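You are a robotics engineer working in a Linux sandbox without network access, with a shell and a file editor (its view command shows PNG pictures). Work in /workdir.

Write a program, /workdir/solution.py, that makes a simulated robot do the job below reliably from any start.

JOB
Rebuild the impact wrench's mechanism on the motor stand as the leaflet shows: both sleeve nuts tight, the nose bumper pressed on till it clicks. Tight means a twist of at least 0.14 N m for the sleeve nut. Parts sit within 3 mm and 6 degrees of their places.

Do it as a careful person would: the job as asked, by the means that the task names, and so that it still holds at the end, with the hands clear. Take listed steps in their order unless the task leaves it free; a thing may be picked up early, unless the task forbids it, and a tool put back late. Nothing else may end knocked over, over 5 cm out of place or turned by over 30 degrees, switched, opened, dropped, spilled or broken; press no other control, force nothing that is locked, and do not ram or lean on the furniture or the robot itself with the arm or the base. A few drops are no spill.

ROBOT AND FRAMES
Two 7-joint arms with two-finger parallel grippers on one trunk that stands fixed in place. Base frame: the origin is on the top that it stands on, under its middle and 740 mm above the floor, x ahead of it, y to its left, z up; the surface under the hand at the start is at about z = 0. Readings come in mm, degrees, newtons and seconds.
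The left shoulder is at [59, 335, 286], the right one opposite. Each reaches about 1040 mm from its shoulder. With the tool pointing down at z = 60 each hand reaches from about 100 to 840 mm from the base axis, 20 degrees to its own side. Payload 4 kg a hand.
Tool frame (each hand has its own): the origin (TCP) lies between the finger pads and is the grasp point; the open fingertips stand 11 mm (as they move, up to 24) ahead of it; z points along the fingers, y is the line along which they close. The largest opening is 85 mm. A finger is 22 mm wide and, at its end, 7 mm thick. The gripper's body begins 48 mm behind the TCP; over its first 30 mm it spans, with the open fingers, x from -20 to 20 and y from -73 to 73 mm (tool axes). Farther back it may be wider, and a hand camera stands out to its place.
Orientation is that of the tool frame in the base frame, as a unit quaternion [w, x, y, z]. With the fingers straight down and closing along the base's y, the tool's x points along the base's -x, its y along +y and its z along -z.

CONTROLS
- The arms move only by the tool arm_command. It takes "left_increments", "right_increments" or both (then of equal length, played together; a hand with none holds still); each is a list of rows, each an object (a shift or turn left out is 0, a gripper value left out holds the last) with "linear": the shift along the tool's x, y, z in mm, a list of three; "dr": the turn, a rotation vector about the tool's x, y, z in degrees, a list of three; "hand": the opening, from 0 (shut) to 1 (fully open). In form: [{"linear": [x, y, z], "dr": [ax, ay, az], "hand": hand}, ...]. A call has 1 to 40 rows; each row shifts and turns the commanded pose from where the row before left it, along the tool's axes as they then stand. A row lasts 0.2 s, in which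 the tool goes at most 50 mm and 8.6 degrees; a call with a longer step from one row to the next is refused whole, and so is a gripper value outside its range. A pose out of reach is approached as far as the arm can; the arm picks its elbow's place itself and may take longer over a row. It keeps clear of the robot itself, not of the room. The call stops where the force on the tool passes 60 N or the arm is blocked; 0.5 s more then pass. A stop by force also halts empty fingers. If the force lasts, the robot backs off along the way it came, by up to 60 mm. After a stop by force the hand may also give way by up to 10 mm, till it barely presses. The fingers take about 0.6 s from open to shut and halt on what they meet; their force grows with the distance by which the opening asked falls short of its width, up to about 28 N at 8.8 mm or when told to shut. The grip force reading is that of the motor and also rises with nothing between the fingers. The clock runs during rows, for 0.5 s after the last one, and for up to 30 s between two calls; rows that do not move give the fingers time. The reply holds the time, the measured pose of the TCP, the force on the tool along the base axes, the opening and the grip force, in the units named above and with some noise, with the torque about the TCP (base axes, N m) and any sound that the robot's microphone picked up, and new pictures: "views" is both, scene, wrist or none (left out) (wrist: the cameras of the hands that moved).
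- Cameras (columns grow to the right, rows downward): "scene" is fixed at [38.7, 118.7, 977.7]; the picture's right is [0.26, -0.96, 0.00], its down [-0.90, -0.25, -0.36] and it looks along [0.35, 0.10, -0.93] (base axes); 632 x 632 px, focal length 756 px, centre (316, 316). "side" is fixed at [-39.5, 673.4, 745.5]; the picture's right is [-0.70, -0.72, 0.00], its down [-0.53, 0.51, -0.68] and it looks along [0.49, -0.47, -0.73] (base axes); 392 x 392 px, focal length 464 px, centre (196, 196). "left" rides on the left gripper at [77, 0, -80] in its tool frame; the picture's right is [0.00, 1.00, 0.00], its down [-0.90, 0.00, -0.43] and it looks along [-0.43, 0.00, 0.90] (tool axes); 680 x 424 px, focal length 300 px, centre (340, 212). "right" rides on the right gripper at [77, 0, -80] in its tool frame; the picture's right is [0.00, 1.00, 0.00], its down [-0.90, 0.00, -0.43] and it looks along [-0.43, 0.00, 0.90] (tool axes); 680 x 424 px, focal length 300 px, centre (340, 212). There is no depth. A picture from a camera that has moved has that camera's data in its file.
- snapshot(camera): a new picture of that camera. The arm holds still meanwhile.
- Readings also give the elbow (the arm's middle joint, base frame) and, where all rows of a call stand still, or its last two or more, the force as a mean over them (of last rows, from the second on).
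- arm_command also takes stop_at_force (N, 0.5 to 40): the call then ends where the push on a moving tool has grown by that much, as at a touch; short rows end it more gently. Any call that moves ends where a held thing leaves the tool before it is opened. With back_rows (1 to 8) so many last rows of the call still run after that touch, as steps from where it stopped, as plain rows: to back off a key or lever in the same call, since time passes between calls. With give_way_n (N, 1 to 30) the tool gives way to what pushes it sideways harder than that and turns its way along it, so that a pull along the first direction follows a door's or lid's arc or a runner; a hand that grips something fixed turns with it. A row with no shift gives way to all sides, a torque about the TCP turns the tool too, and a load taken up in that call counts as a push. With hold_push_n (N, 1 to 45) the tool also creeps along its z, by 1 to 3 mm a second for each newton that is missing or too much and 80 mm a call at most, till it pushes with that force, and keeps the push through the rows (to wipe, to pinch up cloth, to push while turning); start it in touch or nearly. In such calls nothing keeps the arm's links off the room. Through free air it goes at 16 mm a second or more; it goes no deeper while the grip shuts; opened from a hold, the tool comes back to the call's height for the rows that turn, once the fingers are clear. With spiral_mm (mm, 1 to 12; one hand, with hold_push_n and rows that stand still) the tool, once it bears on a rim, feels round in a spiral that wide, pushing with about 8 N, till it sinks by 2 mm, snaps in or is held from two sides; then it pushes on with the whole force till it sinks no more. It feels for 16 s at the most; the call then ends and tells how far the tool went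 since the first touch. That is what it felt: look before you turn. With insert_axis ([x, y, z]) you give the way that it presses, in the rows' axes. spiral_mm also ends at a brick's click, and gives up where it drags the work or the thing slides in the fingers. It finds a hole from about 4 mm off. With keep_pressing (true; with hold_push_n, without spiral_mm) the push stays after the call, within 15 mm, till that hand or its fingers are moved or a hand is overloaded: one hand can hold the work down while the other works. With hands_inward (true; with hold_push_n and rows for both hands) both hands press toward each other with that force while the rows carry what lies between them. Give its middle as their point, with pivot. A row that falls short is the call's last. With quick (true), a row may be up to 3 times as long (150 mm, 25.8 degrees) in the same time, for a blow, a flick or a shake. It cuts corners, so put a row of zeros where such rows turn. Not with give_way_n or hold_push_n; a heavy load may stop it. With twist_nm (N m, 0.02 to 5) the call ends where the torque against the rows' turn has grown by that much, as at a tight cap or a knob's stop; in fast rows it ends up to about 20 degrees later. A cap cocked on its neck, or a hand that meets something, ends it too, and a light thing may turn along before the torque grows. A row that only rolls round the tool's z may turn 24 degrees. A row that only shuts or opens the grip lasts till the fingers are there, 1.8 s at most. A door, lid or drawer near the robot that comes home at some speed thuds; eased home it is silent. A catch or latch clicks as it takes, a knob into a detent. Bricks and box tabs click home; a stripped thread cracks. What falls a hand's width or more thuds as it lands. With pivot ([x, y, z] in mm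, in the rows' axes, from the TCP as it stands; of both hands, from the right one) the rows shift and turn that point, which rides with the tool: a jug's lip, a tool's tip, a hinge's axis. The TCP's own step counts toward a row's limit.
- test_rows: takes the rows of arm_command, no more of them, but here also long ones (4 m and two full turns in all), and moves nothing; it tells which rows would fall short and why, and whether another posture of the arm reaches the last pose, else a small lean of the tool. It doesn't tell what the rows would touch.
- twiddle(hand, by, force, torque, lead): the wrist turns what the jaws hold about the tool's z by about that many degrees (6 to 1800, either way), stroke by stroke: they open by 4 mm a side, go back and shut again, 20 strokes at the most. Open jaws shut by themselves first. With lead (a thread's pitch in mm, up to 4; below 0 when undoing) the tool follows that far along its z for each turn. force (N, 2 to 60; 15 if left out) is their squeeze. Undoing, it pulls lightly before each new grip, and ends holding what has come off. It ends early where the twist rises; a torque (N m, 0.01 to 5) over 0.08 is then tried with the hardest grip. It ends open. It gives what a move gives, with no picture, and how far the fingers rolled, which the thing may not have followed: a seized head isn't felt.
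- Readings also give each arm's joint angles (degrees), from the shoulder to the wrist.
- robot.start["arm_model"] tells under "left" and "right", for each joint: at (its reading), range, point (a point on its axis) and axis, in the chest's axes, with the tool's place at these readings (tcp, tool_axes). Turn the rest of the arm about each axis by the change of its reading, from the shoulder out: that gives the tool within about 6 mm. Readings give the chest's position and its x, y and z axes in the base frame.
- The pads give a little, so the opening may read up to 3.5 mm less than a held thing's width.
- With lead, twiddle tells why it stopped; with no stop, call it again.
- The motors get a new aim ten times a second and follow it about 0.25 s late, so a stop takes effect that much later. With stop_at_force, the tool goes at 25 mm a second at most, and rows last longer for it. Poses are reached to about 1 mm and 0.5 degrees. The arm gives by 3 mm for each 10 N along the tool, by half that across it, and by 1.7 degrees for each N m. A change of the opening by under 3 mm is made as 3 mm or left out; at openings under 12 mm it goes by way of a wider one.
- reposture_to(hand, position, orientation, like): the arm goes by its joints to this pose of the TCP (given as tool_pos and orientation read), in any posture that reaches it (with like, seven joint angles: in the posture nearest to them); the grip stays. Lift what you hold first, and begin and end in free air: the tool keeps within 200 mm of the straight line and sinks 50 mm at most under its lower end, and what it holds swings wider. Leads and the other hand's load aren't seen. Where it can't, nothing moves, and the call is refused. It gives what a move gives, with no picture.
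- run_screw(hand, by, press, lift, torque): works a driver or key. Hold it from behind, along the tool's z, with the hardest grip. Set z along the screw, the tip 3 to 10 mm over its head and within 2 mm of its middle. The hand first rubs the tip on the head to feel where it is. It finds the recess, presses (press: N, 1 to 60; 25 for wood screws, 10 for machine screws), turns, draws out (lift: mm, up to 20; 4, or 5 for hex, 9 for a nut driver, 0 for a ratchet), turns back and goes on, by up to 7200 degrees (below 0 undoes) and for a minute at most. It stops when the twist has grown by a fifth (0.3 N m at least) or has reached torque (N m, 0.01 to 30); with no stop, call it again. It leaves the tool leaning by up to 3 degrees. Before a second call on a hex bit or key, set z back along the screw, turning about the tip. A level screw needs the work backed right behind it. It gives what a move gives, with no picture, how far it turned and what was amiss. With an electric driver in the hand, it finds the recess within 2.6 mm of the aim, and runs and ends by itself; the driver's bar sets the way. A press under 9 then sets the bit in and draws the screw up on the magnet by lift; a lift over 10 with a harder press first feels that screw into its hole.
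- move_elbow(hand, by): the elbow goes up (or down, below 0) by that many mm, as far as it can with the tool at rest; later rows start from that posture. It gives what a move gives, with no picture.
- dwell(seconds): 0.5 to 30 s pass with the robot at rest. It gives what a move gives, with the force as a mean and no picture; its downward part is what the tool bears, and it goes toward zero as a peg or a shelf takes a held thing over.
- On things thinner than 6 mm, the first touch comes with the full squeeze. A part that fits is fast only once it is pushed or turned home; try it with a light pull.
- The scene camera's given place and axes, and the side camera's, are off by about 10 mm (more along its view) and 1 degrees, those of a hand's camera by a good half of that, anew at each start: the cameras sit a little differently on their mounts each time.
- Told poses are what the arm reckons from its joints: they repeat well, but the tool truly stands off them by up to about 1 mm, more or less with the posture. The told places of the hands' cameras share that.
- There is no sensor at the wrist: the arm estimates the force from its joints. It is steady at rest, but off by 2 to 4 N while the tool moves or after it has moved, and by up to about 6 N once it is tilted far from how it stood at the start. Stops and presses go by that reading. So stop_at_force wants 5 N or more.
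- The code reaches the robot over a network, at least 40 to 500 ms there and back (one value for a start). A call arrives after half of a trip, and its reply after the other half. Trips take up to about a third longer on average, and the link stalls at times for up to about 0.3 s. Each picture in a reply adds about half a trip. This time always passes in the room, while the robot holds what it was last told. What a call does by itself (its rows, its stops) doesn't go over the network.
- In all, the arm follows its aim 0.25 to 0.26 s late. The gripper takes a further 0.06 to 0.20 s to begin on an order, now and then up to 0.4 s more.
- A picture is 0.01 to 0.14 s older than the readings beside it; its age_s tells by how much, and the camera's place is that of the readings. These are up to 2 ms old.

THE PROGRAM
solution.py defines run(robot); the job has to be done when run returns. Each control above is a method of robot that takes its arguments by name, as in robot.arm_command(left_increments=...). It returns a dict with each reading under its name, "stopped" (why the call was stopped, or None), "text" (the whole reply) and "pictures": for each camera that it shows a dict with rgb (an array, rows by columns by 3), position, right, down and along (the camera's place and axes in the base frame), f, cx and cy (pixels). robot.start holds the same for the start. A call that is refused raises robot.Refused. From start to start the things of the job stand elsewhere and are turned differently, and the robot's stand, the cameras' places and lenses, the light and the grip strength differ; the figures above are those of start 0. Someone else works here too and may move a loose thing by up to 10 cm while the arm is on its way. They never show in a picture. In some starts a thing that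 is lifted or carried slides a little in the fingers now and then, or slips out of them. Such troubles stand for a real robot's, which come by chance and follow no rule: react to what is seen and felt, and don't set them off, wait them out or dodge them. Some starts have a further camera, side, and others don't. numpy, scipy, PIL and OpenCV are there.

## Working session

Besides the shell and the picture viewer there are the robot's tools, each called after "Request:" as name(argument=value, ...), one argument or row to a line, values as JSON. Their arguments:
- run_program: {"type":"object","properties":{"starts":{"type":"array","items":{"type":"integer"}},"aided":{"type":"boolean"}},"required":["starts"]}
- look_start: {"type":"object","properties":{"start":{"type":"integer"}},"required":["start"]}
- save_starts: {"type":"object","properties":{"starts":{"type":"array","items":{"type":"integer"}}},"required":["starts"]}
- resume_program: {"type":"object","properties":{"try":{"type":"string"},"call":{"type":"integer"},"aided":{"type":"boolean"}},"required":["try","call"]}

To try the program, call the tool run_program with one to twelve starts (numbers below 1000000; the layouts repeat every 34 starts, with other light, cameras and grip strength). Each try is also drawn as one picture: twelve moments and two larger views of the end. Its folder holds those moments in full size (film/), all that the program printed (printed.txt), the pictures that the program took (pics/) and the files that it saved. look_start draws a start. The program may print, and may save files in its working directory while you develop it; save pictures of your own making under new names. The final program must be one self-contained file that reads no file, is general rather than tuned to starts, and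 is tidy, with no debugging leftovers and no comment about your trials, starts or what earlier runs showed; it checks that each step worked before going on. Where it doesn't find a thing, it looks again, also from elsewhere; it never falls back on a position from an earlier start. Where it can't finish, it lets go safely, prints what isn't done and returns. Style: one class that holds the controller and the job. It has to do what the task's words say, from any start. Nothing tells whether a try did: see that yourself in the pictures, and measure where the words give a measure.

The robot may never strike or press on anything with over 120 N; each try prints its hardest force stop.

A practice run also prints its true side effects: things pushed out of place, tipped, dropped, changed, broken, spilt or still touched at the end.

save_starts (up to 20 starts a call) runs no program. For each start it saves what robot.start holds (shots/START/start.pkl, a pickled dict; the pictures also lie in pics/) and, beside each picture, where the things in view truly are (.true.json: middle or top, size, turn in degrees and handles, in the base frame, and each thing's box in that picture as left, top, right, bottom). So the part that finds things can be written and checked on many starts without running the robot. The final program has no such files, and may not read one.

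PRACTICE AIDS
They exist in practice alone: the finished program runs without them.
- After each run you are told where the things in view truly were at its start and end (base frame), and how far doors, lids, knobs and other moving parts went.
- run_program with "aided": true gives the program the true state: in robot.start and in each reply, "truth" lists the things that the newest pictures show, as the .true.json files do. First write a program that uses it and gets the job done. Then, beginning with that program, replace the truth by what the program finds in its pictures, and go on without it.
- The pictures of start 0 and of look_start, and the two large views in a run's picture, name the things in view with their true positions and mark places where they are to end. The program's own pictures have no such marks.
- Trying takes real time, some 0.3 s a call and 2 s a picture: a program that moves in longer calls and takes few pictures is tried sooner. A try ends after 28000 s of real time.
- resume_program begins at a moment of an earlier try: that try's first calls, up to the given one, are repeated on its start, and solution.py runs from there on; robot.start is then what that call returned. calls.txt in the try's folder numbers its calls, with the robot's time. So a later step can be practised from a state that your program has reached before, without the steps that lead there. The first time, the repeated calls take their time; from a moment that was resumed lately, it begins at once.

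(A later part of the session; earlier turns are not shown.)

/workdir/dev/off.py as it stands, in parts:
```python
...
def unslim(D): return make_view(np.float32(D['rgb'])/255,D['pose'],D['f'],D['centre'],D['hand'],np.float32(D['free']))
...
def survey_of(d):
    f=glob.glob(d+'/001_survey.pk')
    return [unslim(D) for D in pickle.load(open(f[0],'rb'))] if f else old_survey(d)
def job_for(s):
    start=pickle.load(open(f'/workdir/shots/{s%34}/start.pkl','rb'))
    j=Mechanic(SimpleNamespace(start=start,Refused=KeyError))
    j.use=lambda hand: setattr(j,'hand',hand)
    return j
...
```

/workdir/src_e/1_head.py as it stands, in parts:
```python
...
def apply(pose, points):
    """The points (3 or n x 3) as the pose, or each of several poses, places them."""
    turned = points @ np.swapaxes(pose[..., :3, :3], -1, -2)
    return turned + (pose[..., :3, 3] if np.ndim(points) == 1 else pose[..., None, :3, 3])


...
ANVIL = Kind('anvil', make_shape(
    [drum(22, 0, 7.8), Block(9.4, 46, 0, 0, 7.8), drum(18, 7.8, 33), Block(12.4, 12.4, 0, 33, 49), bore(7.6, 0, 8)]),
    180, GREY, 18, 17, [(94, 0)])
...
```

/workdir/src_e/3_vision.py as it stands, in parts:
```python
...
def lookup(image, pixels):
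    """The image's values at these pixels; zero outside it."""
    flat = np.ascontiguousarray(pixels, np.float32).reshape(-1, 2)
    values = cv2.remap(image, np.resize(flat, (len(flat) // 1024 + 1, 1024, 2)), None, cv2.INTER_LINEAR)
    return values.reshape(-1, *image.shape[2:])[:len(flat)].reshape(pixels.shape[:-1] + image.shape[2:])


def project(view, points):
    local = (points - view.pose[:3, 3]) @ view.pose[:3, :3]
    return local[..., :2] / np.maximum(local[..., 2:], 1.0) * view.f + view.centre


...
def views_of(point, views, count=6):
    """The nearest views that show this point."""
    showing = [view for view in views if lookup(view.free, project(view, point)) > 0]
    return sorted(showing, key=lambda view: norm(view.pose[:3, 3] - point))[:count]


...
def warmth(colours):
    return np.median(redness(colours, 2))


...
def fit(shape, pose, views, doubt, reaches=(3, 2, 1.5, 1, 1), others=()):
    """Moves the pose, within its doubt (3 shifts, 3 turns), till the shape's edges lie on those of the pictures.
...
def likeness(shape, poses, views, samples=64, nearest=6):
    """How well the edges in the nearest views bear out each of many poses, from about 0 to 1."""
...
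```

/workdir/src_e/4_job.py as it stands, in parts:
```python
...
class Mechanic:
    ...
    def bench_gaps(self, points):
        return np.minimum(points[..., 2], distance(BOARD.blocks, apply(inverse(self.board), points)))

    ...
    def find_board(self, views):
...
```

View /workdir/runs/036_start44/film.png

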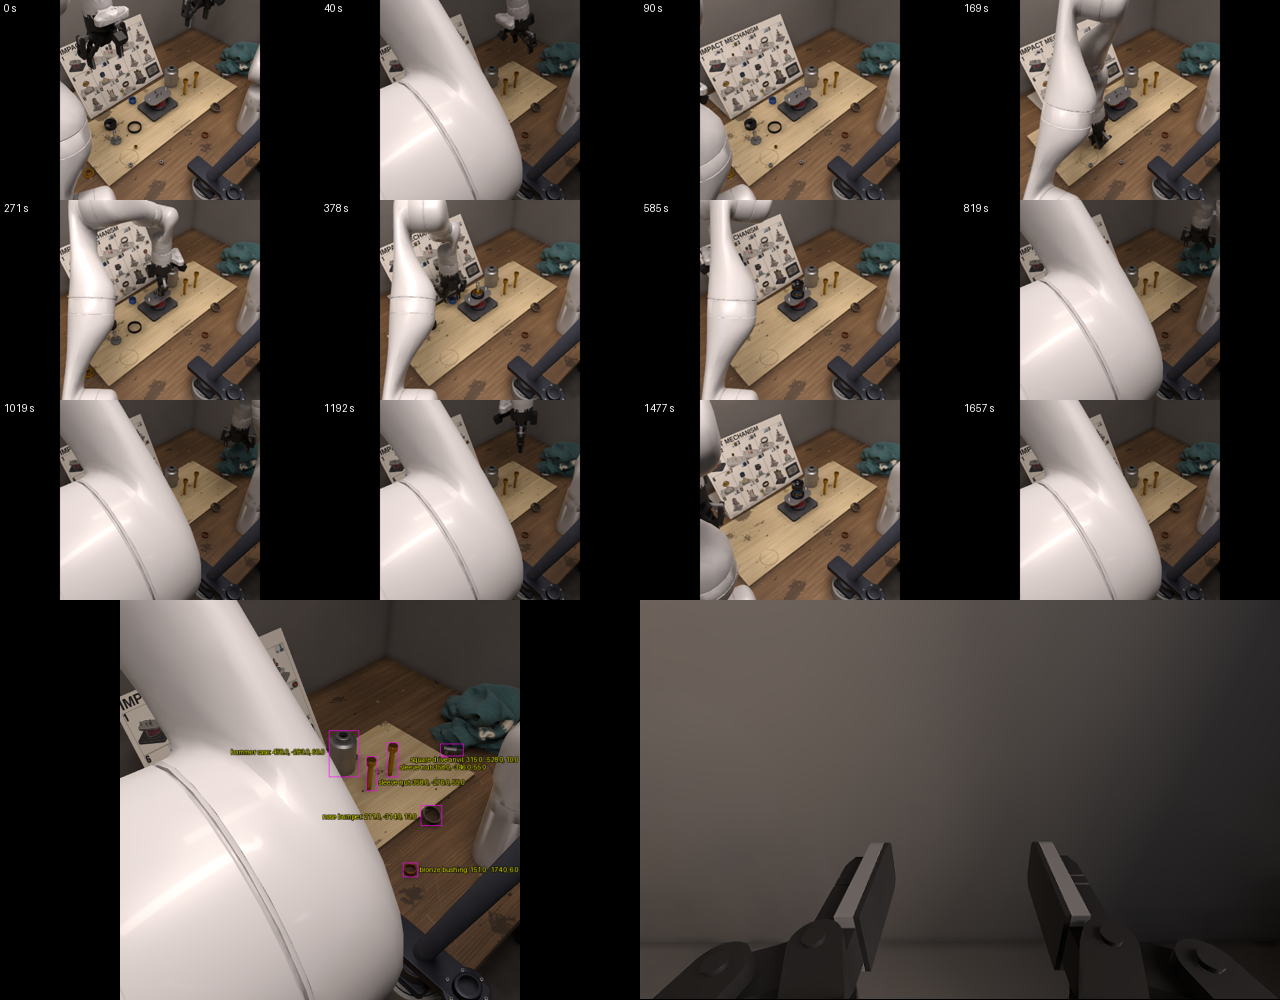

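```bash
cd /workdir && python3 dev/sh.py 036_start44 083_sight -s 600 -p 2.5 && cp pics/m.png pics/a.png && python3 dev/sh.py 036_start44 082_round -f -s 680 -c 2 && cat src/3_vision.py
```

```text
# ---------------------------------------------------------------- pictures

# A picture made ready for fitting. free: the pixels that count; open: those whose edges are yet to be explained.
View = namedtuple('View', 'image pose f centre hand free open field')


def lookup(image, pixels):
    """The image's values at these pixels; zero outside it."""
    flat = np.ascontiguousarray(pixels, np.float32).reshape(-1, 2)
    values = cv2.remap(image, np.resize(flat, (len(flat) // 1024 + 1, 1024, 2)), None, cv2.INTER_LINEAR)
    return values.reshape(-1, *image.shape[2:])[:len(flat)].reshape(pixels.shape[:-1] + image.shape[2:])


def project(view, points):
    local = (points - view.pose[:3, 3]) @ view.pose[:3, :3]
    return local[..., :2] / np.maximum(local[..., 2:], 1.0) * view.f + view.centre


def rays(view, pixels):
    return unit(np.c_[(pixels - view.centre) / view.f, np.ones(len(pixels))] @ view.pose[:3, :3].T)


def edge_field(image):
    """Each pixel's edge direction as a doubled-angle vector, of length near 1 where the contrast is good."""
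    smooth = np.log(cv2.GaussianBlur(image, (0, 0), 0.7) + 0.25)
    u, v = cv2.Sobel(smooth, -1, 1, 0) / 8, cv2.Sobel(smooth, -1, 0, 1) / 8
    uu, vv, uv = (u * u).mean(2), (v * v).mean(2), (u * v).mean(2)
    return cv2.GaussianBlur(np.dstack([vv - uu, -2 * uv]) / (uu + vv + 0.025 ** 2)[..., None], (0, 0), 1.0)


def make_view(image, pose, f, centre, hand, free):
    field = np.dstack([edge_field(image), free]) * free[..., None]
    return View(image, pose, f, centre, hand, free, free, field)


def coarse(view):
    """The view with its edges blurred, at half the size."""
    field = cv2.pyrDown(cv2.GaussianBlur(view.field, (0, 0), 2.3))
    return view._replace(f=view.f / 2, centre=view.centre / 2, free=view.free[::2, ::2].copy(), field=field)


def views_of(point, views, count=6):
    """The nearest views that show this point."""
    showing = [view for view in views if lookup(view.free, project(view, point)) > 0]
    return sorted(showing, key=lambda view: norm(view.pose[:3, 3] - point))[:count]


def mosaic(views, places):
    """The colour that most views see at each of these points."""
    colours = np.array([np.where(lookup(view.free, project(view, places))[:, None] > 0.99,
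                                 lookup(view.image, project(view, places)), 2) for view in views])
    return np.take_along_axis(np.sort(colours, 0), (colours < 2).sum(0)[None] // 2, 0)[0]


def redness(colours, against):
    return np.log((colours[:, 0] + 0.04) / (colours[:, against] + 0.04))


def warmth(colours):
    return np.median(redness(colours, 2))


# ---------------------------------------------------------------- camera calibration

def match_features(views):
    """Follows spots of texture through the views: the view, the spot and the pixel of each sighting."""
    sift = cv2.SIFT_create(1500, contrastThreshold=0.008, enable_precise_upscale=True)
    pixels, marks = [], []
    for view in views:
        keys, mark = sift.detectAndCompute(np.uint8(255 * view.image.mean(2)), np.uint8(view.free))
        pixels.append(np.array([key.pt for key in keys]).reshape(-1, 2))
        marks.append(np.sqrt(mark / mark.sum(1, keepdims=True)) if keys else None)
    first = np.cumsum([0] + [len(found) for found in pixels])
    links = [np.zeros((2, 0), int)]
    for i, j in itertools.combinations(np.flatnonzero(np.diff(first) > 10), 2):
        alike = marks[i] @ marks[j].T
        a, b = np.arange(len(alike)), alike.argmax(1)
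        best = alike[a, b]
        mutual = best >= alike.max(0)[b]
        alike[a, b] = 0
        square = unit(np.cross(rays(views[i], pixels[i]), rays(views[j], pixels[j][b])))
        miss = abs(square @ (views[i].pose[:3, 3] - views[j].pose[:3, 3]))
        good = mutual & (1 - best < 0.55 * (1 - alike.max(1))) & (miss < 30)
        if good.sum() >= 6:
            links.append(np.stack([first[i] + a[good], first[j] + b[good]]))
    links = np.hstack(links)
    spot = connected_components(coo_matrix((np.ones(links.shape[1]), tuple(links)), shape=(first[-1],) * 2))[1]
    which = np.repeat(np.arange(len(views)), np.diff(first))
    count, distinct = np.bincount(spot), np.bincount(np.unique(np.stack([spot, which]), axis=1)[0])
    keep = ((count >= 3) & (count == distinct))[spot]
    return which[keep], np.unique(spot[keep], return_inverse=True)[1], np.vstack(pixels)[keep]


def summed(index, values, count):
    total = np.zeros((count,) + values.shape[1:])
    np.add.at(total, index, values)
    return total


def small_move(step):
    return frame(step[..., :3], Rotation.from_rotvec(step[..., 3:]).as_matrix())


def adjust_views(views):
    """Bundle adjustment. Gives the views with their poses corrected, and each hand's camera error and its arm's offset."""
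    which, spot, pixels = match_features(views)
    if len(spot) < 200:
        raise RuntimeError('the pictures show too little to calibrate the cameras')
    n, m, f, centre = len(views), spot.max() + 1, views[0].f, views[0].centre
    told = np.array([view.pose for view in views])
    ways = unit(np.einsum('kij,kj->ki', told[which, :3, :3], np.c_[(pixels - centre) / f, np.ones(len(pixels))]))
    across = np.eye(3) - ways[:, :, None] * ways[:, None]
    spots = np.linalg.solve(summed(spot, across, m) + 1e-4 * np.eye(3), summed(spot, across @ told[which, :3, 3:], m))[..., 0]
    shared = np.vstack([np.kron([view.hand == hand for hand in SIDE],
                                np.c_[np.eye(6), np.r_[view.pose[:3, :3].T, np.zeros((3, 3))]]) for view in views])
    shared_doubt = np.tile([10.0] * 3 + [0.012] * 3 + [1.0] * 3, 2) ** 2
    prior = inverse(shared * shared_doubt @ shared.T + np.diag(np.tile([0.4] * 3 + [0.001] * 3, n) ** 2))
    shifts = np.zeros((n, 6))
    for scale in np.maximum(12 * 0.7 ** np.arange(16), 0.8):
        poses = (told @ small_move(shifts))[which]
        local = np.einsum('kij,ki->kj', poses[:, :3, :3], spots[spot] - poses[:, :3, 3])
        depth = np.maximum(local[:, 2:], 50)
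        error = pixels - centre - f * local[:, :2] / depth
        weight = 1 / (1 + (error ** 2).sum(1) / scale ** 2) ** 2
        slope = f / depth[:, None] * (np.eye(2, 3) - (local[:, :2] / depth)[:, :, None] * Z)
        by_spot = slope @ poses[:, :3, :3].transpose(0, 2, 1)
        by_view = np.concatenate([-slope, np.cross(slope, local[:, None])], 2)
        spot_t, view_t = (by.transpose(0, 2, 1) * weight[:, None, None] for by in (by_spot, by_view))
        doubt = inverse(summed(spot, spot_t @ by_spot, m) + 1e-4 * np.eye(3))
        pull = summed(spot, spot_t @ error[..., None], m).ravel()
        mixed, eased = np.zeros((2, n, 6, m, 3))
        mixed[which, :, spot], eased[which, :, spot] = view_t @ by_spot, view_t @ by_spot @ doubt[spot]
        mixed, eased = mixed.reshape(6 * n, -1), eased.reshape(6 * n, -1)
        step = np.linalg.solve(block_diag(*summed(which, view_t @ by_view, n)) + prior - eased @ mixed.T,
                               summed(which, view_t @ error[..., None], n).ravel() - prior @ shifts.ravel() - eased @ pull)
        shifts += step.reshape(n, 6)
        spots += (doubt @ (pull - step @ mixed).reshape(m, 3, 1))[..., 0]
    sink = BOARD_TOP - np.median(spots[abs(spots[:, 2] - BOARD_TOP) < 4, 2])
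    views = [view._replace(pose=raised(view.pose @ small_move(shift), sink)) for view, shift in zip(views, shifts)]
    errors = (shared_doubt * (shared.T @ prior @ shifts.ravel())).reshape(2, 9)
    log('calibration', len(spot), round(sink, 2), errors[0] * ([1] * 3 + [1e3] * 3 + [1] * 3), errors[1] * ([1] * 3 + [1e3] * 3 + [1] * 3))  #D
    return views, {hand: (small_move(error[:6]), frame(error[6:] + Z * sink)) for hand, error in zip(SIDE, errors)}


# ---------------------------------------------------------------- laying shapes on pictures

# The least merit of a fit that needs no closer look, that finds a thing, and that bears out a part's place on the stand.
PLAIN, SURE, SEEN = 0.8, 0.5, 0.22


def edge_points(shape, eye):
    """The shape's edge samples; those of round walls lie on the outline as seen from the eye, or from each eye."""
    way = eye[..., None, :2] - shape.points[:, :2]
    span = np.maximum(norm(way, axis=-1), 1e-3)
    share = np.minimum(abs(shape.radii) / span, 1)
    towards, aside = abs(shape.radii) * share / span, shape.radii * np.sqrt(1 - share ** 2) / span
    x = shape.points[:, 0] + towards * way[..., 0] - aside * way[..., 1]
    y = shape.points[:, 1] + towards * way[..., 1] + aside * way[..., 0]
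    return np.stack([x, y, np.broadcast_to(shape.points[:, 2], x.shape)], -1)


def hidden(shape, points, eye):
    """Whether the shape stands between each point and the eye."""
    way, points = np.float32(unit(eye - points)), np.float32(points)
    along = np.float32(np.maximum(((shape.middle - points) * way).sum(-1) - shape.reach, 0) + 0.5)
    blocked = np.zeros(points.shape[:-1], bool)
    for step in range(40):
        gap = distance(shape.blocks, points + way * along[..., None])
        blocked |= gap < -0.25
        along += np.maximum(gap, 0.5 + 0.1 * step)
    return blocked | (distance(shape.blocks, points) < -0.1)


def visible_edges(shape, pose, view, others):
    """The edge samples that this view shows past the other bodies: their points and their directions."""
    eye = view.pose[:3, 3]
    own_eye = apply(inverse(pose), eye)
    local = edge_points(shape, own_eye)
    points = apply(pose, local)
    seen = (lookup(view.free, project(view, points)) > 0.99) & ~hidden(shape, local, own_eye)
    way = apply(pose, shape.middle) - eye
    for other, place in others:
        offset = apply(place, other.middle) - eye
        if norm(offset - np.clip(offset @ way / (way @ way), 0, 1) * way) < shape.reach + other.reach:
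            back = inverse(place)
            seen[seen] = ~hidden(other, apply(back, points[seen]), apply(back, eye))
    return local[seen], shape.tangents[seen]


def without(view, bodies, covered=()):
    """The view with the edges of these bodies blanked, and all of what the covered ones hide."""
    keep = np.ones(view.free.shape, np.uint8)
    for shape, pose in bodies:
        local, tangents = visible_edges(shape, pose, view, ())
        ends = [project(view, apply(pose, local + way * shape.pitch * tangents)) for way in (-0.6, 0.6)]
        cv2.polylines(keep, list(np.int32(np.stack(ends, 1) + 0.5)), False, 0, 4)
    for shape, pose in covered:
        points = apply(pose, shape.rims)
        points = points[(points - view.pose[:3, 3]) @ view.pose[:3, 2] > 20]
        if len(points) > 2:
            cv2.fillConvexPoly(keep, cv2.convexHull(np.int32(project(view, points))), 0)
    return view._replace(field=view.field * np.float32(np.dstack([keep, keep, 0.5 + 0.5 * keep])), open=view.open * keep)


def find_edges(view, pixels, normals, reach):
    """The offset to the likeliest edge of the picture along each normal, and that edge's contrast."""
    steps = np.arange(-np.ceil(2 * reach) - 1.5, np.ceil(2 * reach) + 1.6, 0.5)
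    line = pixels[:, None] + normals[:, None] * steps[:, None]
    aside = normals[:, None, ::-1] * [1, -1]
    profile = sum(lookup(view.image, line + k * aside) for k in (-1, 0, 1)) / 3
    slope = np.sqrt(((profile[:, 2:] - profile[:, :-2]) ** 2).mean(-1))
    before, peak, after, steps = slope[:, :-2], slope[:, 1:-1], slope[:, 2:], steps[2:-2]
    merit = np.where((peak > before) & (peak >= after), peak / (peak + 0.06) * np.exp(-0.5 * (steps / reach) ** 2), 0)
    pick = np.arange(len(pixels)), merit.argmax(1)
    shift = 0.25 * (after - before)[pick] / np.maximum((2 * peak - before - after)[pick], 1e-6)
    offsets = steps[pick[1]] + np.clip(shift, -0.25, 0.25)
    return offsets, peak[pick] * (merit[pick] > 0) * lookup(view.open, pixels + normals * offsets[:, None])


def fit(shape, pose, views, doubt, reaches=(3, 2, 1.5, 1, 1), others=()):
    """Moves the pose, within its doubt (3 shifts, 3 turns), till the shape's edges lie on those of the pictures.

    Gives the pose and the share of the edges that were met."""
    prior = np.diag(1 / np.square(np.array(doubt, float)))
    total = np.zeros(6)
    for count, reach in enumerate(reaches):
        if count % 3 == 0:
            edges = [(view, *visible_edges(shape, pose, view, others)) for view in views]
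            edges = [entry for entry in edges if len(entry[1]) >= 5]
            if not edges:
                return pose, 0.0
        centre = apply(pose, shape.middle)
        found = []
        for view, local, tangents in edges:
            points = apply(pose, local)
            pixels = project(view, points)
            normals = unit(project(view, apply(pose, local + 0.1 * tangents)) - pixels)[:, ::-1] * [1, -1]
            slope = np.stack([((project(view, points + 0.1 * axis) - pixels) * normals).sum(1) * 10 for axis in (X, Y, Z)], 1)
            found.append(np.c_[slope, np.radians(np.cross(points - centre, slope)), *find_edges(view, pixels, normals, reach)])
        found = np.vstack(found)
        slope, offset, contrast = found[:, :6], found[:, 6], found[:, 7]
        step = np.zeros(6)
        for _ in range(4):
            weight = contrast ** 2 / (contrast ** 2 + 0.04 ** 2) / (1 + ((offset - slope @ step) / (0.6 * reach)) ** 2) ** 2
            weighed = slope.T * weight * min(1, 50 * len(edges) / len(weight))
            step = np.linalg.solve(weighed @ slope + prior, weighed @ offset - prior @ total)
        pose, total = nudged(pose, step, centre), total + step
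    return pose, float(weight.mean())


def aspects(shape):
    """For each direction of view, 64 edge samples that show, in an order that spreads any first few well."""
    if shape.aspects is None:
        rise, about = np.radians(combinations(range(6, 180, 12), range(-174, 180, 12))).T
        ways = np.c_[np.sin(rise) * np.cos(about), np.sin(rise) * np.sin(about), np.cos(rise)]
        eyes = shape.middle + max(300, 3 * shape.reach) * ways
        points = edge_points(shape, eyes)
        share = np.arange(64) * 0.618034 % 1
        picks = np.array([np.flatnonzero(seen)[(share * seen.sum()).astype(int)]
                          for seen in ~hidden(shape, points, eyes[:, None])])
        shape.aspects = np.float32(np.dstack([np.take_along_axis(points, picks[..., None], 1), shape.tangents[picks]]))
    return shape.aspects


def likeness(shape, poses, views, samples=64, nearest=6):
    """How well the edges in the nearest views bear out each of many poses, from about 0 to 1."""
    middles = apply(poses, shape.middle)
    spans = np.array([norm(middles - view.pose[:3, 3], axis=1) for view in views])
    if shape.reach < 200:
        spans += 1e4 * np.array([lookup(view.free, project(view, middles)) < 1 for view in views])
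    limit = np.minimum(np.sort(spans, 0)[min(nearest, len(views)) - 1], 650)
    total, count = np.zeros((2, len(poses)))
    for view, span in zip(views, spans):
        use = np.flatnonzero(span <= limit)
        local = np.float32(inverse(view.pose) @ poses[use])
        spin = local[:, :3, :3].transpose(0, 2, 1)
        eye = unit(-(spin @ local[:, :3, 3:])[..., 0] - shape.middle)
        rise = np.degrees(np.arccos(eye[:, 2] * 0.9999)) // 12
        about = (np.degrees(np.arctan2(eye[:, 1], eye[:, 0])) + 180) // 12 % 30
        edges = aspects(shape)[(rise * 30 + about).astype(int), :samples]
        points, tangents = edges[..., :3] @ spin + local[:, None, :3, 3], edges[..., 3:] @ spin
        slant = points[..., :2] / np.maximum(points[..., 2:], 1)
        u, v = np.moveaxis(tangents[..., :2] - slant * tangents[..., 2:], -1, 0)
        field = lookup(view.field, slant * view.f + np.float32(view.centre))
        total[use] += ((field[..., 0] * (u * u - v * v) + field[..., 1] * 2 * u * v) / (u * u + v * v + 1e-3)).sum(1)
        count[use] += field[..., 2].sum(1)
    return total / (count + 0.25 * samples)


def likeliest(shape, groups, views):
    """Of the poses in all these groups, those that the views bear out best, the best first."""
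    poses, scores, waiting = np.zeros((0, 4, 4)), np.zeros(0), []
    for group in itertools.chain(groups, [None]):
        waiting += [] if group is None else [group]
        if waiting and (group is None or sum(map(len, waiting)) > 40000):
            fresh, waiting = np.vstack(waiting), []
            scores = np.r_[scores, likeness(shape, fresh, views, 12, 2)]
            best = np.argsort(-scores)[:20000]
            poses, scores = np.r_[poses, fresh][best], scores[best]
    for samples, nearest in ((24, 4), (64, 6)):
        poses = poses[np.argsort(-likeness(shape, poses, views, samples, nearest))[:2000]]
    return poses


def resting(shape, axes, places, floor):
    """Poses with these axes, the shape's middle over each place and its lowest point on the floor."""
    heights = np.broadcast_to(floor - (shape.rims @ axes[2]).min(), len(places))
    return frame(np.c_[places - (axes @ shape.middle)[:2], heights], axes)


def beyond(pose, slab, places):
    """How far each place lies beyond the slab's four edges: +x, +y, -x, -y."""
    local = (places - pose[:2, 3]) @ pose[:2, :2]
    return np.c_[local, -local] - np.tile([slab.length, slab.width], 2) / 2


def rest_poses(kind, places, slabs):
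    """Groups of poses in which a thing can rest at these places: upright or fallen, flat or over a slab's edge.

    The slabs, each with its pose, stand on one another."""
    shape = kind.shape
    pace = 5 if shape.reach > 50 else 8 if shape.reach > 40 else 12
    upright = [turn(Z, yaw) for yaw in np.arange(0, kind.period or 1, pace)]
    fallen = [turn(Z, yaw) @ turn(Y, tilt) @ turn(Z, roll) for tilt, roll in kind.lying
              for yaw in np.arange(0, (kind.period or 1) if tilt == 180 else 180 if kind in REVERSIBLE else 360, pace)]
    leaning = [(tilt, axes) for tilt in (16, 27, 38) for axes in upright if shape.reach < 40]
    leaning += [(tilt, axes) for tilt in (8, 16) for axes in fallen if 30 < shape.reach < 50]
    floor, flat = 0, places
    for pose, slab in slabs:
        edges = beyond(pose, slab, places)
        if slab.low == 0:
            for side, outward in enumerate((pose[:3, 0], pose[:3, 1], -pose[:3, 0], -pose[:3, 1])):
                out, along = edges[:, side], np.delete(edges, side, 1).max(1)
                near = places[(out > -3 - 0.2 * shape.reach) & (out < shape.reach) & (along < 5)]
                yield from (resting(shape, turn(np.cross(Z, outward), tilt) @ axes, near, floor) for tilt, axes in leaning)
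            flat = flat[beyond(pose, slab, flat).max(1) > 0]
        yield from (resting(shape, axes, flat, floor) for axes in upright + fallen)
        floor, flat = pose[2, 3] + slab.high, places[edges.max(1) <= 0]
    yield from (resting(shape, axes, flat, floor) for axes in upright + fallen)


def busy_places(views, low, high, reach, pitch=2.5):
    """Places on a grid; where the grid is large, only those with many edges within this reach."""
    xs, ys = (np.arange(a, b, pitch) for a, b in zip(low, high))
    places = combinations(xs, ys)
    points = np.c_[places, np.full(len(places), 10)]
    total = 0
    for view in views:
        field = lookup(view.field, project(view, points))
        total += np.c_[np.hypot(field[:, 0], field[:, 1]), field[:, 2]] * (norm(points - view.pose[:3, 3], axis=1) < 520)[:, None]
    size = 2 * int(reach / pitch) + 1
    density = cv2.blur((total[:, 0] / (total[:, 1] + 0.5)).reshape(len(xs), -1), (size, size)).ravel()
    return places[np.argsort(-density)[:max(5000, len(places) // 5)]]


def overlapping(one, other):
    """Whether two things would take up the same room; narrow bores count as filled."""
    for a, b in ((one, other), (other, one)):
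        blocks = [block for block in a.kind.shape.blocks if block.solid or block.length > 30]
        points = np.r_[b.kind.shape.rims, b.kind.shape.core]
        if (distance(blocks, apply(inverse(a.pose) @ b.pose, points)) < -1).mean() > 0.04:
            return True
    return False


def find_leaflet(board, views):
    """The pose of the leaflet, which leans behind the board."""
    poses = frame(board[:3, 3] + combinations(np.arange(150, 180, 2), np.arange(-130, 130, 2), [0]), turn(Y, -60))
    return poses[likeness(LEAFLET, poses, views, 64, 12).argmax()]


def find_cloth(board, views):
    """The heap of cloth, if there is one, as a list of its shape and pose; and the places that it covers, as a search tree."""
    wood = np.median(redness(mosaic(views, apply(board, BOARD_FACE)), 1))

    def teal(places):
        return places[redness(mosaic(views, places), 1) < wood - 0.25]

    heap = teal(board[:3, 3] + combinations(range(-300, 300, 10), range(-700, 700, 10), [80]))
    if len(heap) < 100:
        return [], KDTree(np.zeros((0, 2)))
    middle = np.median(heap, 0) * [1, 1, 0]
    log('cloth', middle - board[:3, 3])  #D
    return [(CLOTH, frame(middle))], KDTree(teal(middle + combinations(range(-150, 150, 3), range(-150, 150, 3), [10]))[:, :2])
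```

View /workdir/pics/a.png

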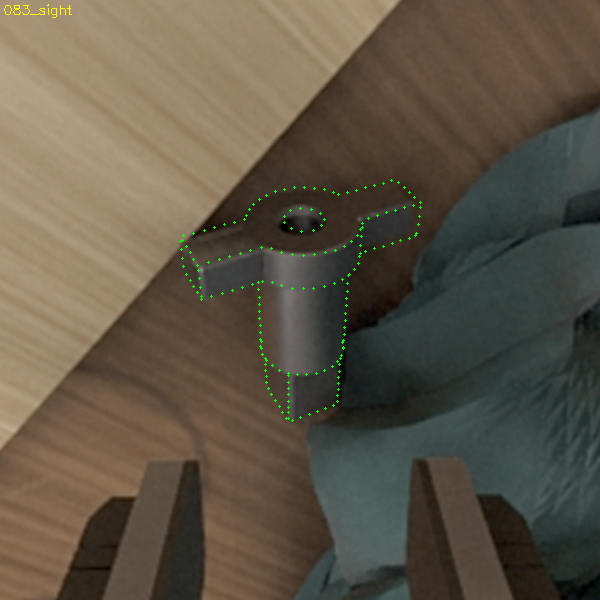

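View /workdir/pics/m.png

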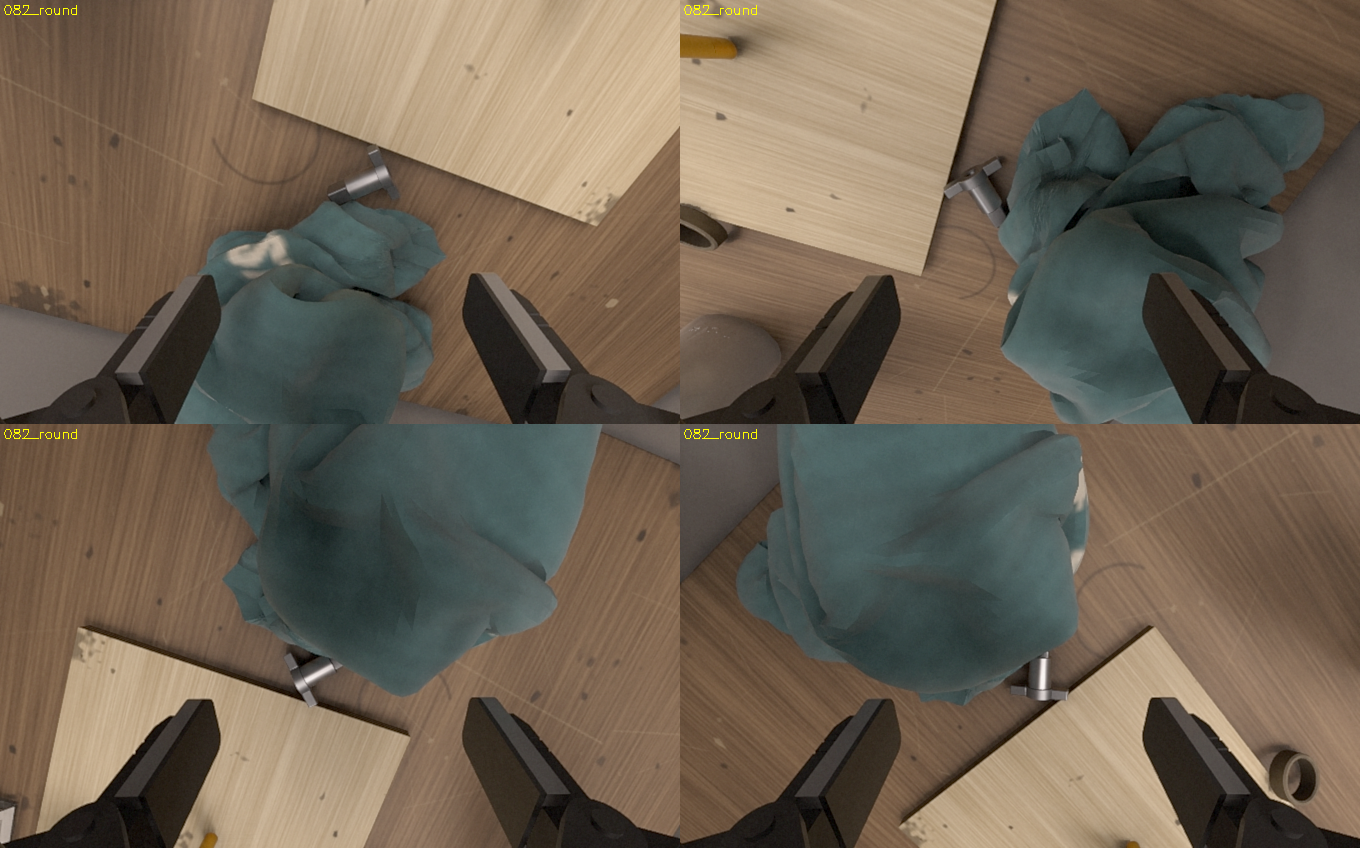

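```bash
cd /workdir && ls dev; cat dev/t26.py 2>/dev/null | head -40; sed -n 1,60p dev/t8.py
```

```text
ba.py
base.py
blk.py
bump_test.py
cal.py
cal2.py
cl.py
cloth.pkl
col.py
core.py
cov.py
ctx.sh
det.py
det.txt
dims.py
drift.py
dv.py
e1.py
e2.py
e3.py
e4.py
e5.py
e6.py
elbow.py
f1.py
f2.py
fg.py
geo.py
kin.py
lf.py
lf2.py
lib.py
mem.py
mont.py
off.py
ort.py
pm.py
sh.py
shapes0.py
shapes1.py
slides.py
sub.py
t1.py
t10.py
t11.py
t12.py
t13.py
t14.py
t15.py
t16.py
t17.py
t18.py
t19.py
t2.py
t20.py
t21.py
t22.py
t23.py
t24.py
t25.py
t26.py
t3.py
t4.py
t5.py
t6.py
t7.py
t8.py
t9.py
x1.py
x2.py
exec(open('/workdir/dev/off.py').read())
VERB[0]=False
import re
for d in sorted(glob.glob('/workdir/runs/02[4-9]*')+glob.glob('/workdir/runs/030*')):
    files=sorted(glob.glob(d+'/*.pk'))
    stand=None
    for f in files:
        if f.endswith('_stand.pk'): last=f
        if f.endswith('_round.pk') and '_stand.pk' in ''.join(files[:files.index(f)]):
            S=pickle.load(open(last,'rb')); P=S['poses'][0]
            V=[unslim(D) for D in pickle.load(open(f,'rb'))]
            if len(V)<2: continue
            A=sum(np.eye(3)-np.outer(v.pose[:3,2],v.pose[:3,2]) for v in V); c=np.linalg.solve(A,sum((np.eye(3)-np.outer(v.pose[:3,2],v.pose[:3,2]))@v.pose[:3,3] for v in V))
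            if norm(c[:2]-P[:2,3])<70:
                others=[(make_shape([Block(*b) for b in bl]),p) for bl,p in S['others'][:-1] if norm(p[:2,3]-P[:2,3])<60]
                pose,share=fit(STAND.shape,P,V,[2,2,.05,.05,.05,2],(4,3,2,1.5,1,1),others)
                print(f[14:],len(V),c.round(),difference(pose,P).round(1),round(share,2))
                if share<.25:
                    j=job_for(start_of(d)); j.find_board(survey_of(d)); j.stand=SimpleNamespace(kind=STAND,pose=P)
                    F=sorted(j.candidates(STAND,V,P[:2,3],130),key=lambda t:-t.merit)
                    print([(t.pose[:3,3].round(1),round(np.degrees(np.arctan2(t.pose[1,0],t.pose[0,0]))),round(t.merit,2)) for t in F[:3]])
# plans from saved maps
exec(open('/workdir/dev/t3.py').read())
VERB[0]=False
def load_map(d):
    things,hues,board,fx=pickle.load(open(d+'/map.pkl','rb')); j=job_for(start_of(d)); j.board=board; j.hues=hues
    j.fixtures=list(zip((TRUNK,WALLS,LEAFLET,CLOTH),fx))
    for a in j.arms.values(): a.wall=board[1,3]-SIDE_WALL
    for x in map(mk,things):
        if x.kind is STAND: j.stand=x
        else: j.loose.append(x)
    return j
def report(j,x,step):
    try:
        p=j.plan_pick(x,step)
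        if p is None: raise RuntimeError
        if not p.square:
            g=j.staging(x,p.grip,p.width)
            print('   slant',x.kind.name,j.hand,x.pose[:2,3].round(),'tilt',round(tilt_of(x.pose)),'pitch',round(180-tilt_of(p.grip)),'pick',round(180-tilt_of(x.pose@p.grip)),'w',p.width,'lean',round(tilt_of(g@inverse(p.grip))),'put',round(180-tilt_of(g)),round(p.merit,1))
    except RuntimeError as e: print('   NO PLAN',x.kind.name,x.pose[:3,3],tilt_of(x.pose))
if sys.argv[1:2]!=['lib']:
  for d in sys.argv[1:]:
    d='/workdir/'+d; j=load_map(d); print(d[-8:]); t=time.time()
    for step in STEPS:
        if step.kind not in [t.kind for t in j.loose]: print("   missing",step.kind.name); continue
        x=j.nearest(step)
        if tilt_of(x.pose)>2 or '-a' in os.environ.get('A',''): report(j,x,step)
        j.miss(x); x.pose=j.stand.pose@frame(step.place); j.built.append(x)
```

```bash
cd /workdir && cat > dev/t27.py <<'E'
exec(open('/workdir/dev/off.py').read())
d='/workdir/runs/036_start44'
j=job_for(44); S=survey_of(d); j.find_board(S)
load=lambda n:[unslim(D) for D in pickle.load(open(glob.glob(f'{d}/{n}*.pk')[0],'rb'))]
P=pickle.load(open(d+'/083_sight.pk','rb')); pose=P['poses'][0]; sv=unslim(P['view'])
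R=load('082')
def parts(kind,pose,V,tag):
    shape=kind.shape; near=views_of(apply(pose,shape.middle),V)
    p,share=fit(shape,pose,near,[3,3,1.5,6,6,8],(2,1.5,1))
    core=apply(p,shape.core)
    hue=np.median([warmth(lookup(v.image,project(v,core)))-j.hues[v.hand] for v in near])
    print(tag,len(near),'like',likeness(shape,p[None],near)[0].round(2),'share',round(share,2),'hue',round(hue,2),'afloat',j.bench_gaps(apply(p,shape.rims)).min().round(1),apply(p,shape.middle).round(1),Rotation.from_matrix(p[:3,:3]).as_euler('ZYZ',degrees=True).round())
    return p
pose=parts(ANVIL,pose,R+[sv],'all')
parts(ANVIL,pose,[sv],'sight'); parts(ANVIL,pose,S,'survey'); 
for n in ('075','080','087','091','079','082','084','090'): parts(ANVIL,pose,load(n),n)
for v in R: parts(ANVIL,pose,[v],'one')
print(j.hues)
pickle.dump(pose,open('/workdir/dev/anvil44.pk','wb'))
E
python3 dev/t27.py
```

```text
board [ 367.   -134.79   -0.  ]
cloth [ -50. -500.    0.]
all 5 like 0.24 share 0.18 hue -0.35 afloat -0.7 [ 317.5 -527.2   10. ] [-133.   99.  -11.]
sight 1 like 0.25 share 0.15 hue -0.34 afloat -0.6 [ 317.4 -527.3   10. ] [-134.   98.  -11.]
survey 5 like 0.21 share 0.2 hue -0.32 afloat -0.3 [ 317.1 -527.1    9.6] [-133.   96.  -14.]
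075 6 like 0.23 share 0.19 hue -0.32 afloat -0.2 [ 317.1 -527.     9.6] [-132.   96.  -12.]
080 6 like 0.2 share 0.18 hue -0.33 afloat -0.3 [ 317.2 -526.8    9.6] [-133.   96.  -13.]
087 6 like 0.23 share 0.18 hue -0.32 afloat -0.3 [ 317.2 -526.8    9.6] [-133.   96.  -13.]
091 6 like 0.19 share 0.19 hue -0.32 afloat -0.5 [ 317.1 -527.     9.5] [-133.   96.  -13.]
079 4 like 0.22 share 0.21 hue -0.35 afloat -1.2 [ 317.6 -527.4    9.9] [-133.  100.  -11.]
082 4 like 0.22 share 0.2 hue -0.35 afloat -1.3 [ 317.7 -527.1    9.9] [-133.  100.  -11.]
084 4 like 0.23 share 0.22 hue -0.35 afloat -0.4 [ 317.1 -527.6    9.7] [-133.   97.  -11.]
090 4 like 0.16 share 0.19 hue -0.35 afloat -0.2 [ 317.1 -527.9   10. ] [-133.   97.  -11.]
one 1 like 0.19 share 0.19 hue -0.34 afloat -0.5 [ 317.4 -527.5    9.9] [-133.   98.  -11.]
one 1 like 0.33 share 0.3 hue -0.36 afloat -0.1 [ 316.8 -527.9    9.7] [-133.   96.  -11.]
one 1 like 0.16 share 0.26 hue -0.34 afloat -1.8 [ 317.8 -527.2    9.9] [-135.  101.  -12.]
one 1 like 0.12 share 0.18 hue -0.35 afloat -0.1 [ 317.2 -527.3    9.8] [-133.   96.  -12.]
{'left': np.float32(0.32706252), 'right': np.float32(0.41740254)}
```

```bash
cd /workdir && cat dev/t1.py; echo ------; cat dev/t23.py; echo -----; cat dev/t24.py; nproc; free -g | head -2; ls runs/*/001_survey.pk | wc -l; ls runs/*/001_survey.pk | sed 's/.*start//;s/\/.*//' | sort -n | tr '\n' ' '
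```

```text
exec(open('/workdir/dev/off.py').read())
VERB[0]=False
for d in sys.argv[1:]:
    d='/workdir/'+d; s=start_of(d); V=survey_of(d); j=job_for(s); t=time.time()
    j.find_board(V)
    j.locate(V,j.board[:2,3],480); T=truth(s)
    pickle.dump(([(x.kind.name,x.pose,x.merit) for x in j.things()],j.hues,j.board,[p for _,p in j.fixtures]),open(d+'/map.pkl','wb'))
    print('start',s,'time',round(time.time()-t),'missing',[k.name for k in j.missing()],'low',[(x.kind.name,round(float(x.merit),2)) for x in j.things() if x.merit<.9],flush=True)
    for x in j.things():
        c=apply(x.pose,x.kind.shape.middle); tt=min((t for t in T if x.kind.name in t['name']),key=lambda t:norm(t['centre']-c))
        if norm(tt['centre']-c)>2.5 or abs(tt['tilt']%180-tilt_of(x.pose))>4: print('   off',x.kind.name,c-tt['centre'],tt['tilt'],round(tilt_of(x.pose)),round(x.merit,2))
------
# small things lying against the board's edge, the stand's foot or on the plate
import sys; args=sys.argv[1:]; sys.argv[1:]=['lib']
exec(open('/workdir/dev/t8.py').read())
src=open('/workdir/dev/t19.py').read(); exec(src[src.index('def chain'):src.index('for name in names')])
rng=np.random.default_rng(int(args[0]))
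maps=[os.path.dirname(f) for f in sorted(glob.glob('/workdir/runs/02*/map.pkl'))]
for name in args[2:]:
  k=[i for i,s in enumerate(STEPS) if name in s.kind.name][-1]; step=STEPS[k]; n=0
  while n<int(args[1]):
    d=maps[rng.integers(len(maps))]; j=load_map(d)
    if len(j.loose)<15: continue
    for s in STEPS[:k]:
        x=j.nearest(s); j.miss(x); x.pose=j.stand.pose@frame(s.place); j.built.append(x)
    x=j.nearest(step); sh=x.kind.shape; r=sh.blocks[0].corner+.4
    mode=n%3
    if mode==0: base=j.board; p=[-140-r,rng.uniform(-300,300),0]; yaw=90; fl=0
    elif mode==1: base=j.stand.pose; p=[rng.uniform(-50,50),rng.choice([-1,1])*(55+r),0]; yaw=0; fl=12
    else: base=j.stand.pose; p=[rng.uniform(-50,50),rng.uniform(-25,25),0]; yaw=rng.uniform(0,180); fl=82
    place=apply(base,np.array(p))[None,:2]
    x.pose=resting(sh,base[:3,:3]@turn(Z,yaw)@turn(Y,90),place,fl+.3)[0]
    if j.gaps(apply(x.pose,sh.rims),x).min()<0: continue
    n+=1; t=time.time(); print(name,mode,d[-7:],np.round(p[:2]),chain(j,x,step),round(time.time()-t),'s',flush=True)
-----
import sys,pickle,glob,numpy as np,cv2,os
os.chdir('/tmp'); sys.path.insert(0,'/workdir')
from solution import *
def load(f): return [make_view(np.float32(v['rgb'])/255,v['pose'],v['f'],v['centre'],v['hand'],np.float32(v['free'])) for v in pickle.load(open(f,'rb'))]
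ims=[]
for d in sys.argv[1:]:
    d=glob.glob(f'/workdir/runs/{d}')[0]
    views=load(d+'/001_survey.pk')
    b=[l for l in open(d+'/log.txt') if l.startswith('board')][0]
    board=frame(np.array(b[b.index('[')+1:b.index(']')].split(),float))
    wood = np.median(redness(mosaic(views, apply(board, BOARD_FACE)), 1))
    xs,ys=np.arange(-250,200,2.),np.arange(-640,-280,2.)
    row=[]
    for z in (8,25):
        places=board[:3,3]+combinations(xs,ys,[z])
        m=mosaic(views,places)
        im=np.uint8(np.clip(m,0,1).reshape(len(xs),len(ys),3)**.7*255)
        row.append(im)
        teal=(redness(m,1)<wood-.25).reshape(len(xs),len(ys))
        seen=np.array([lookup(v.free,project(v,places))>.99 for v in views])
        t=np.array([redness(lookup(v.image,project(v,places)),1)<wood-.25 for v in views])&seen
        hull=(t.sum(0)>=0.85*seen.sum(0))&(seen.sum(0)>1)
        o=im.copy(); o[teal]=(255,0,0); o[hull.reshape(teal.shape)]=(255,255,0); row.append(o)
    ims.append(np.hstack(row))
W=cv2.resize(np.vstack(ims),None,fx=2,fy=2,interpolation=cv2.INTER_NEAREST)
cv2.imwrite('/workdir/pics/m.png',W[:,:,::-1])
2
               total        used        free      shared  buff/cache   available
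Mem:               3           0           3           0           0           3
67
1 2 2 3 4 5 6 8 9 9 9 10 10 10 10 11 12 14 14 15 15 15 16 16 17 18 19 19 20 21 23 23 24 25 26 27 28 29 29 29 29 30 31 33 34 35 36 37 38 41 43 44 45 47 48 49 51 56 57 58 60 61 62 63 66 90 94 
```

```bash
cd /workdir && python3 dev/sh.py 036_start44 076_round -f -s 680 -c 2
```

```text
(no output)
```

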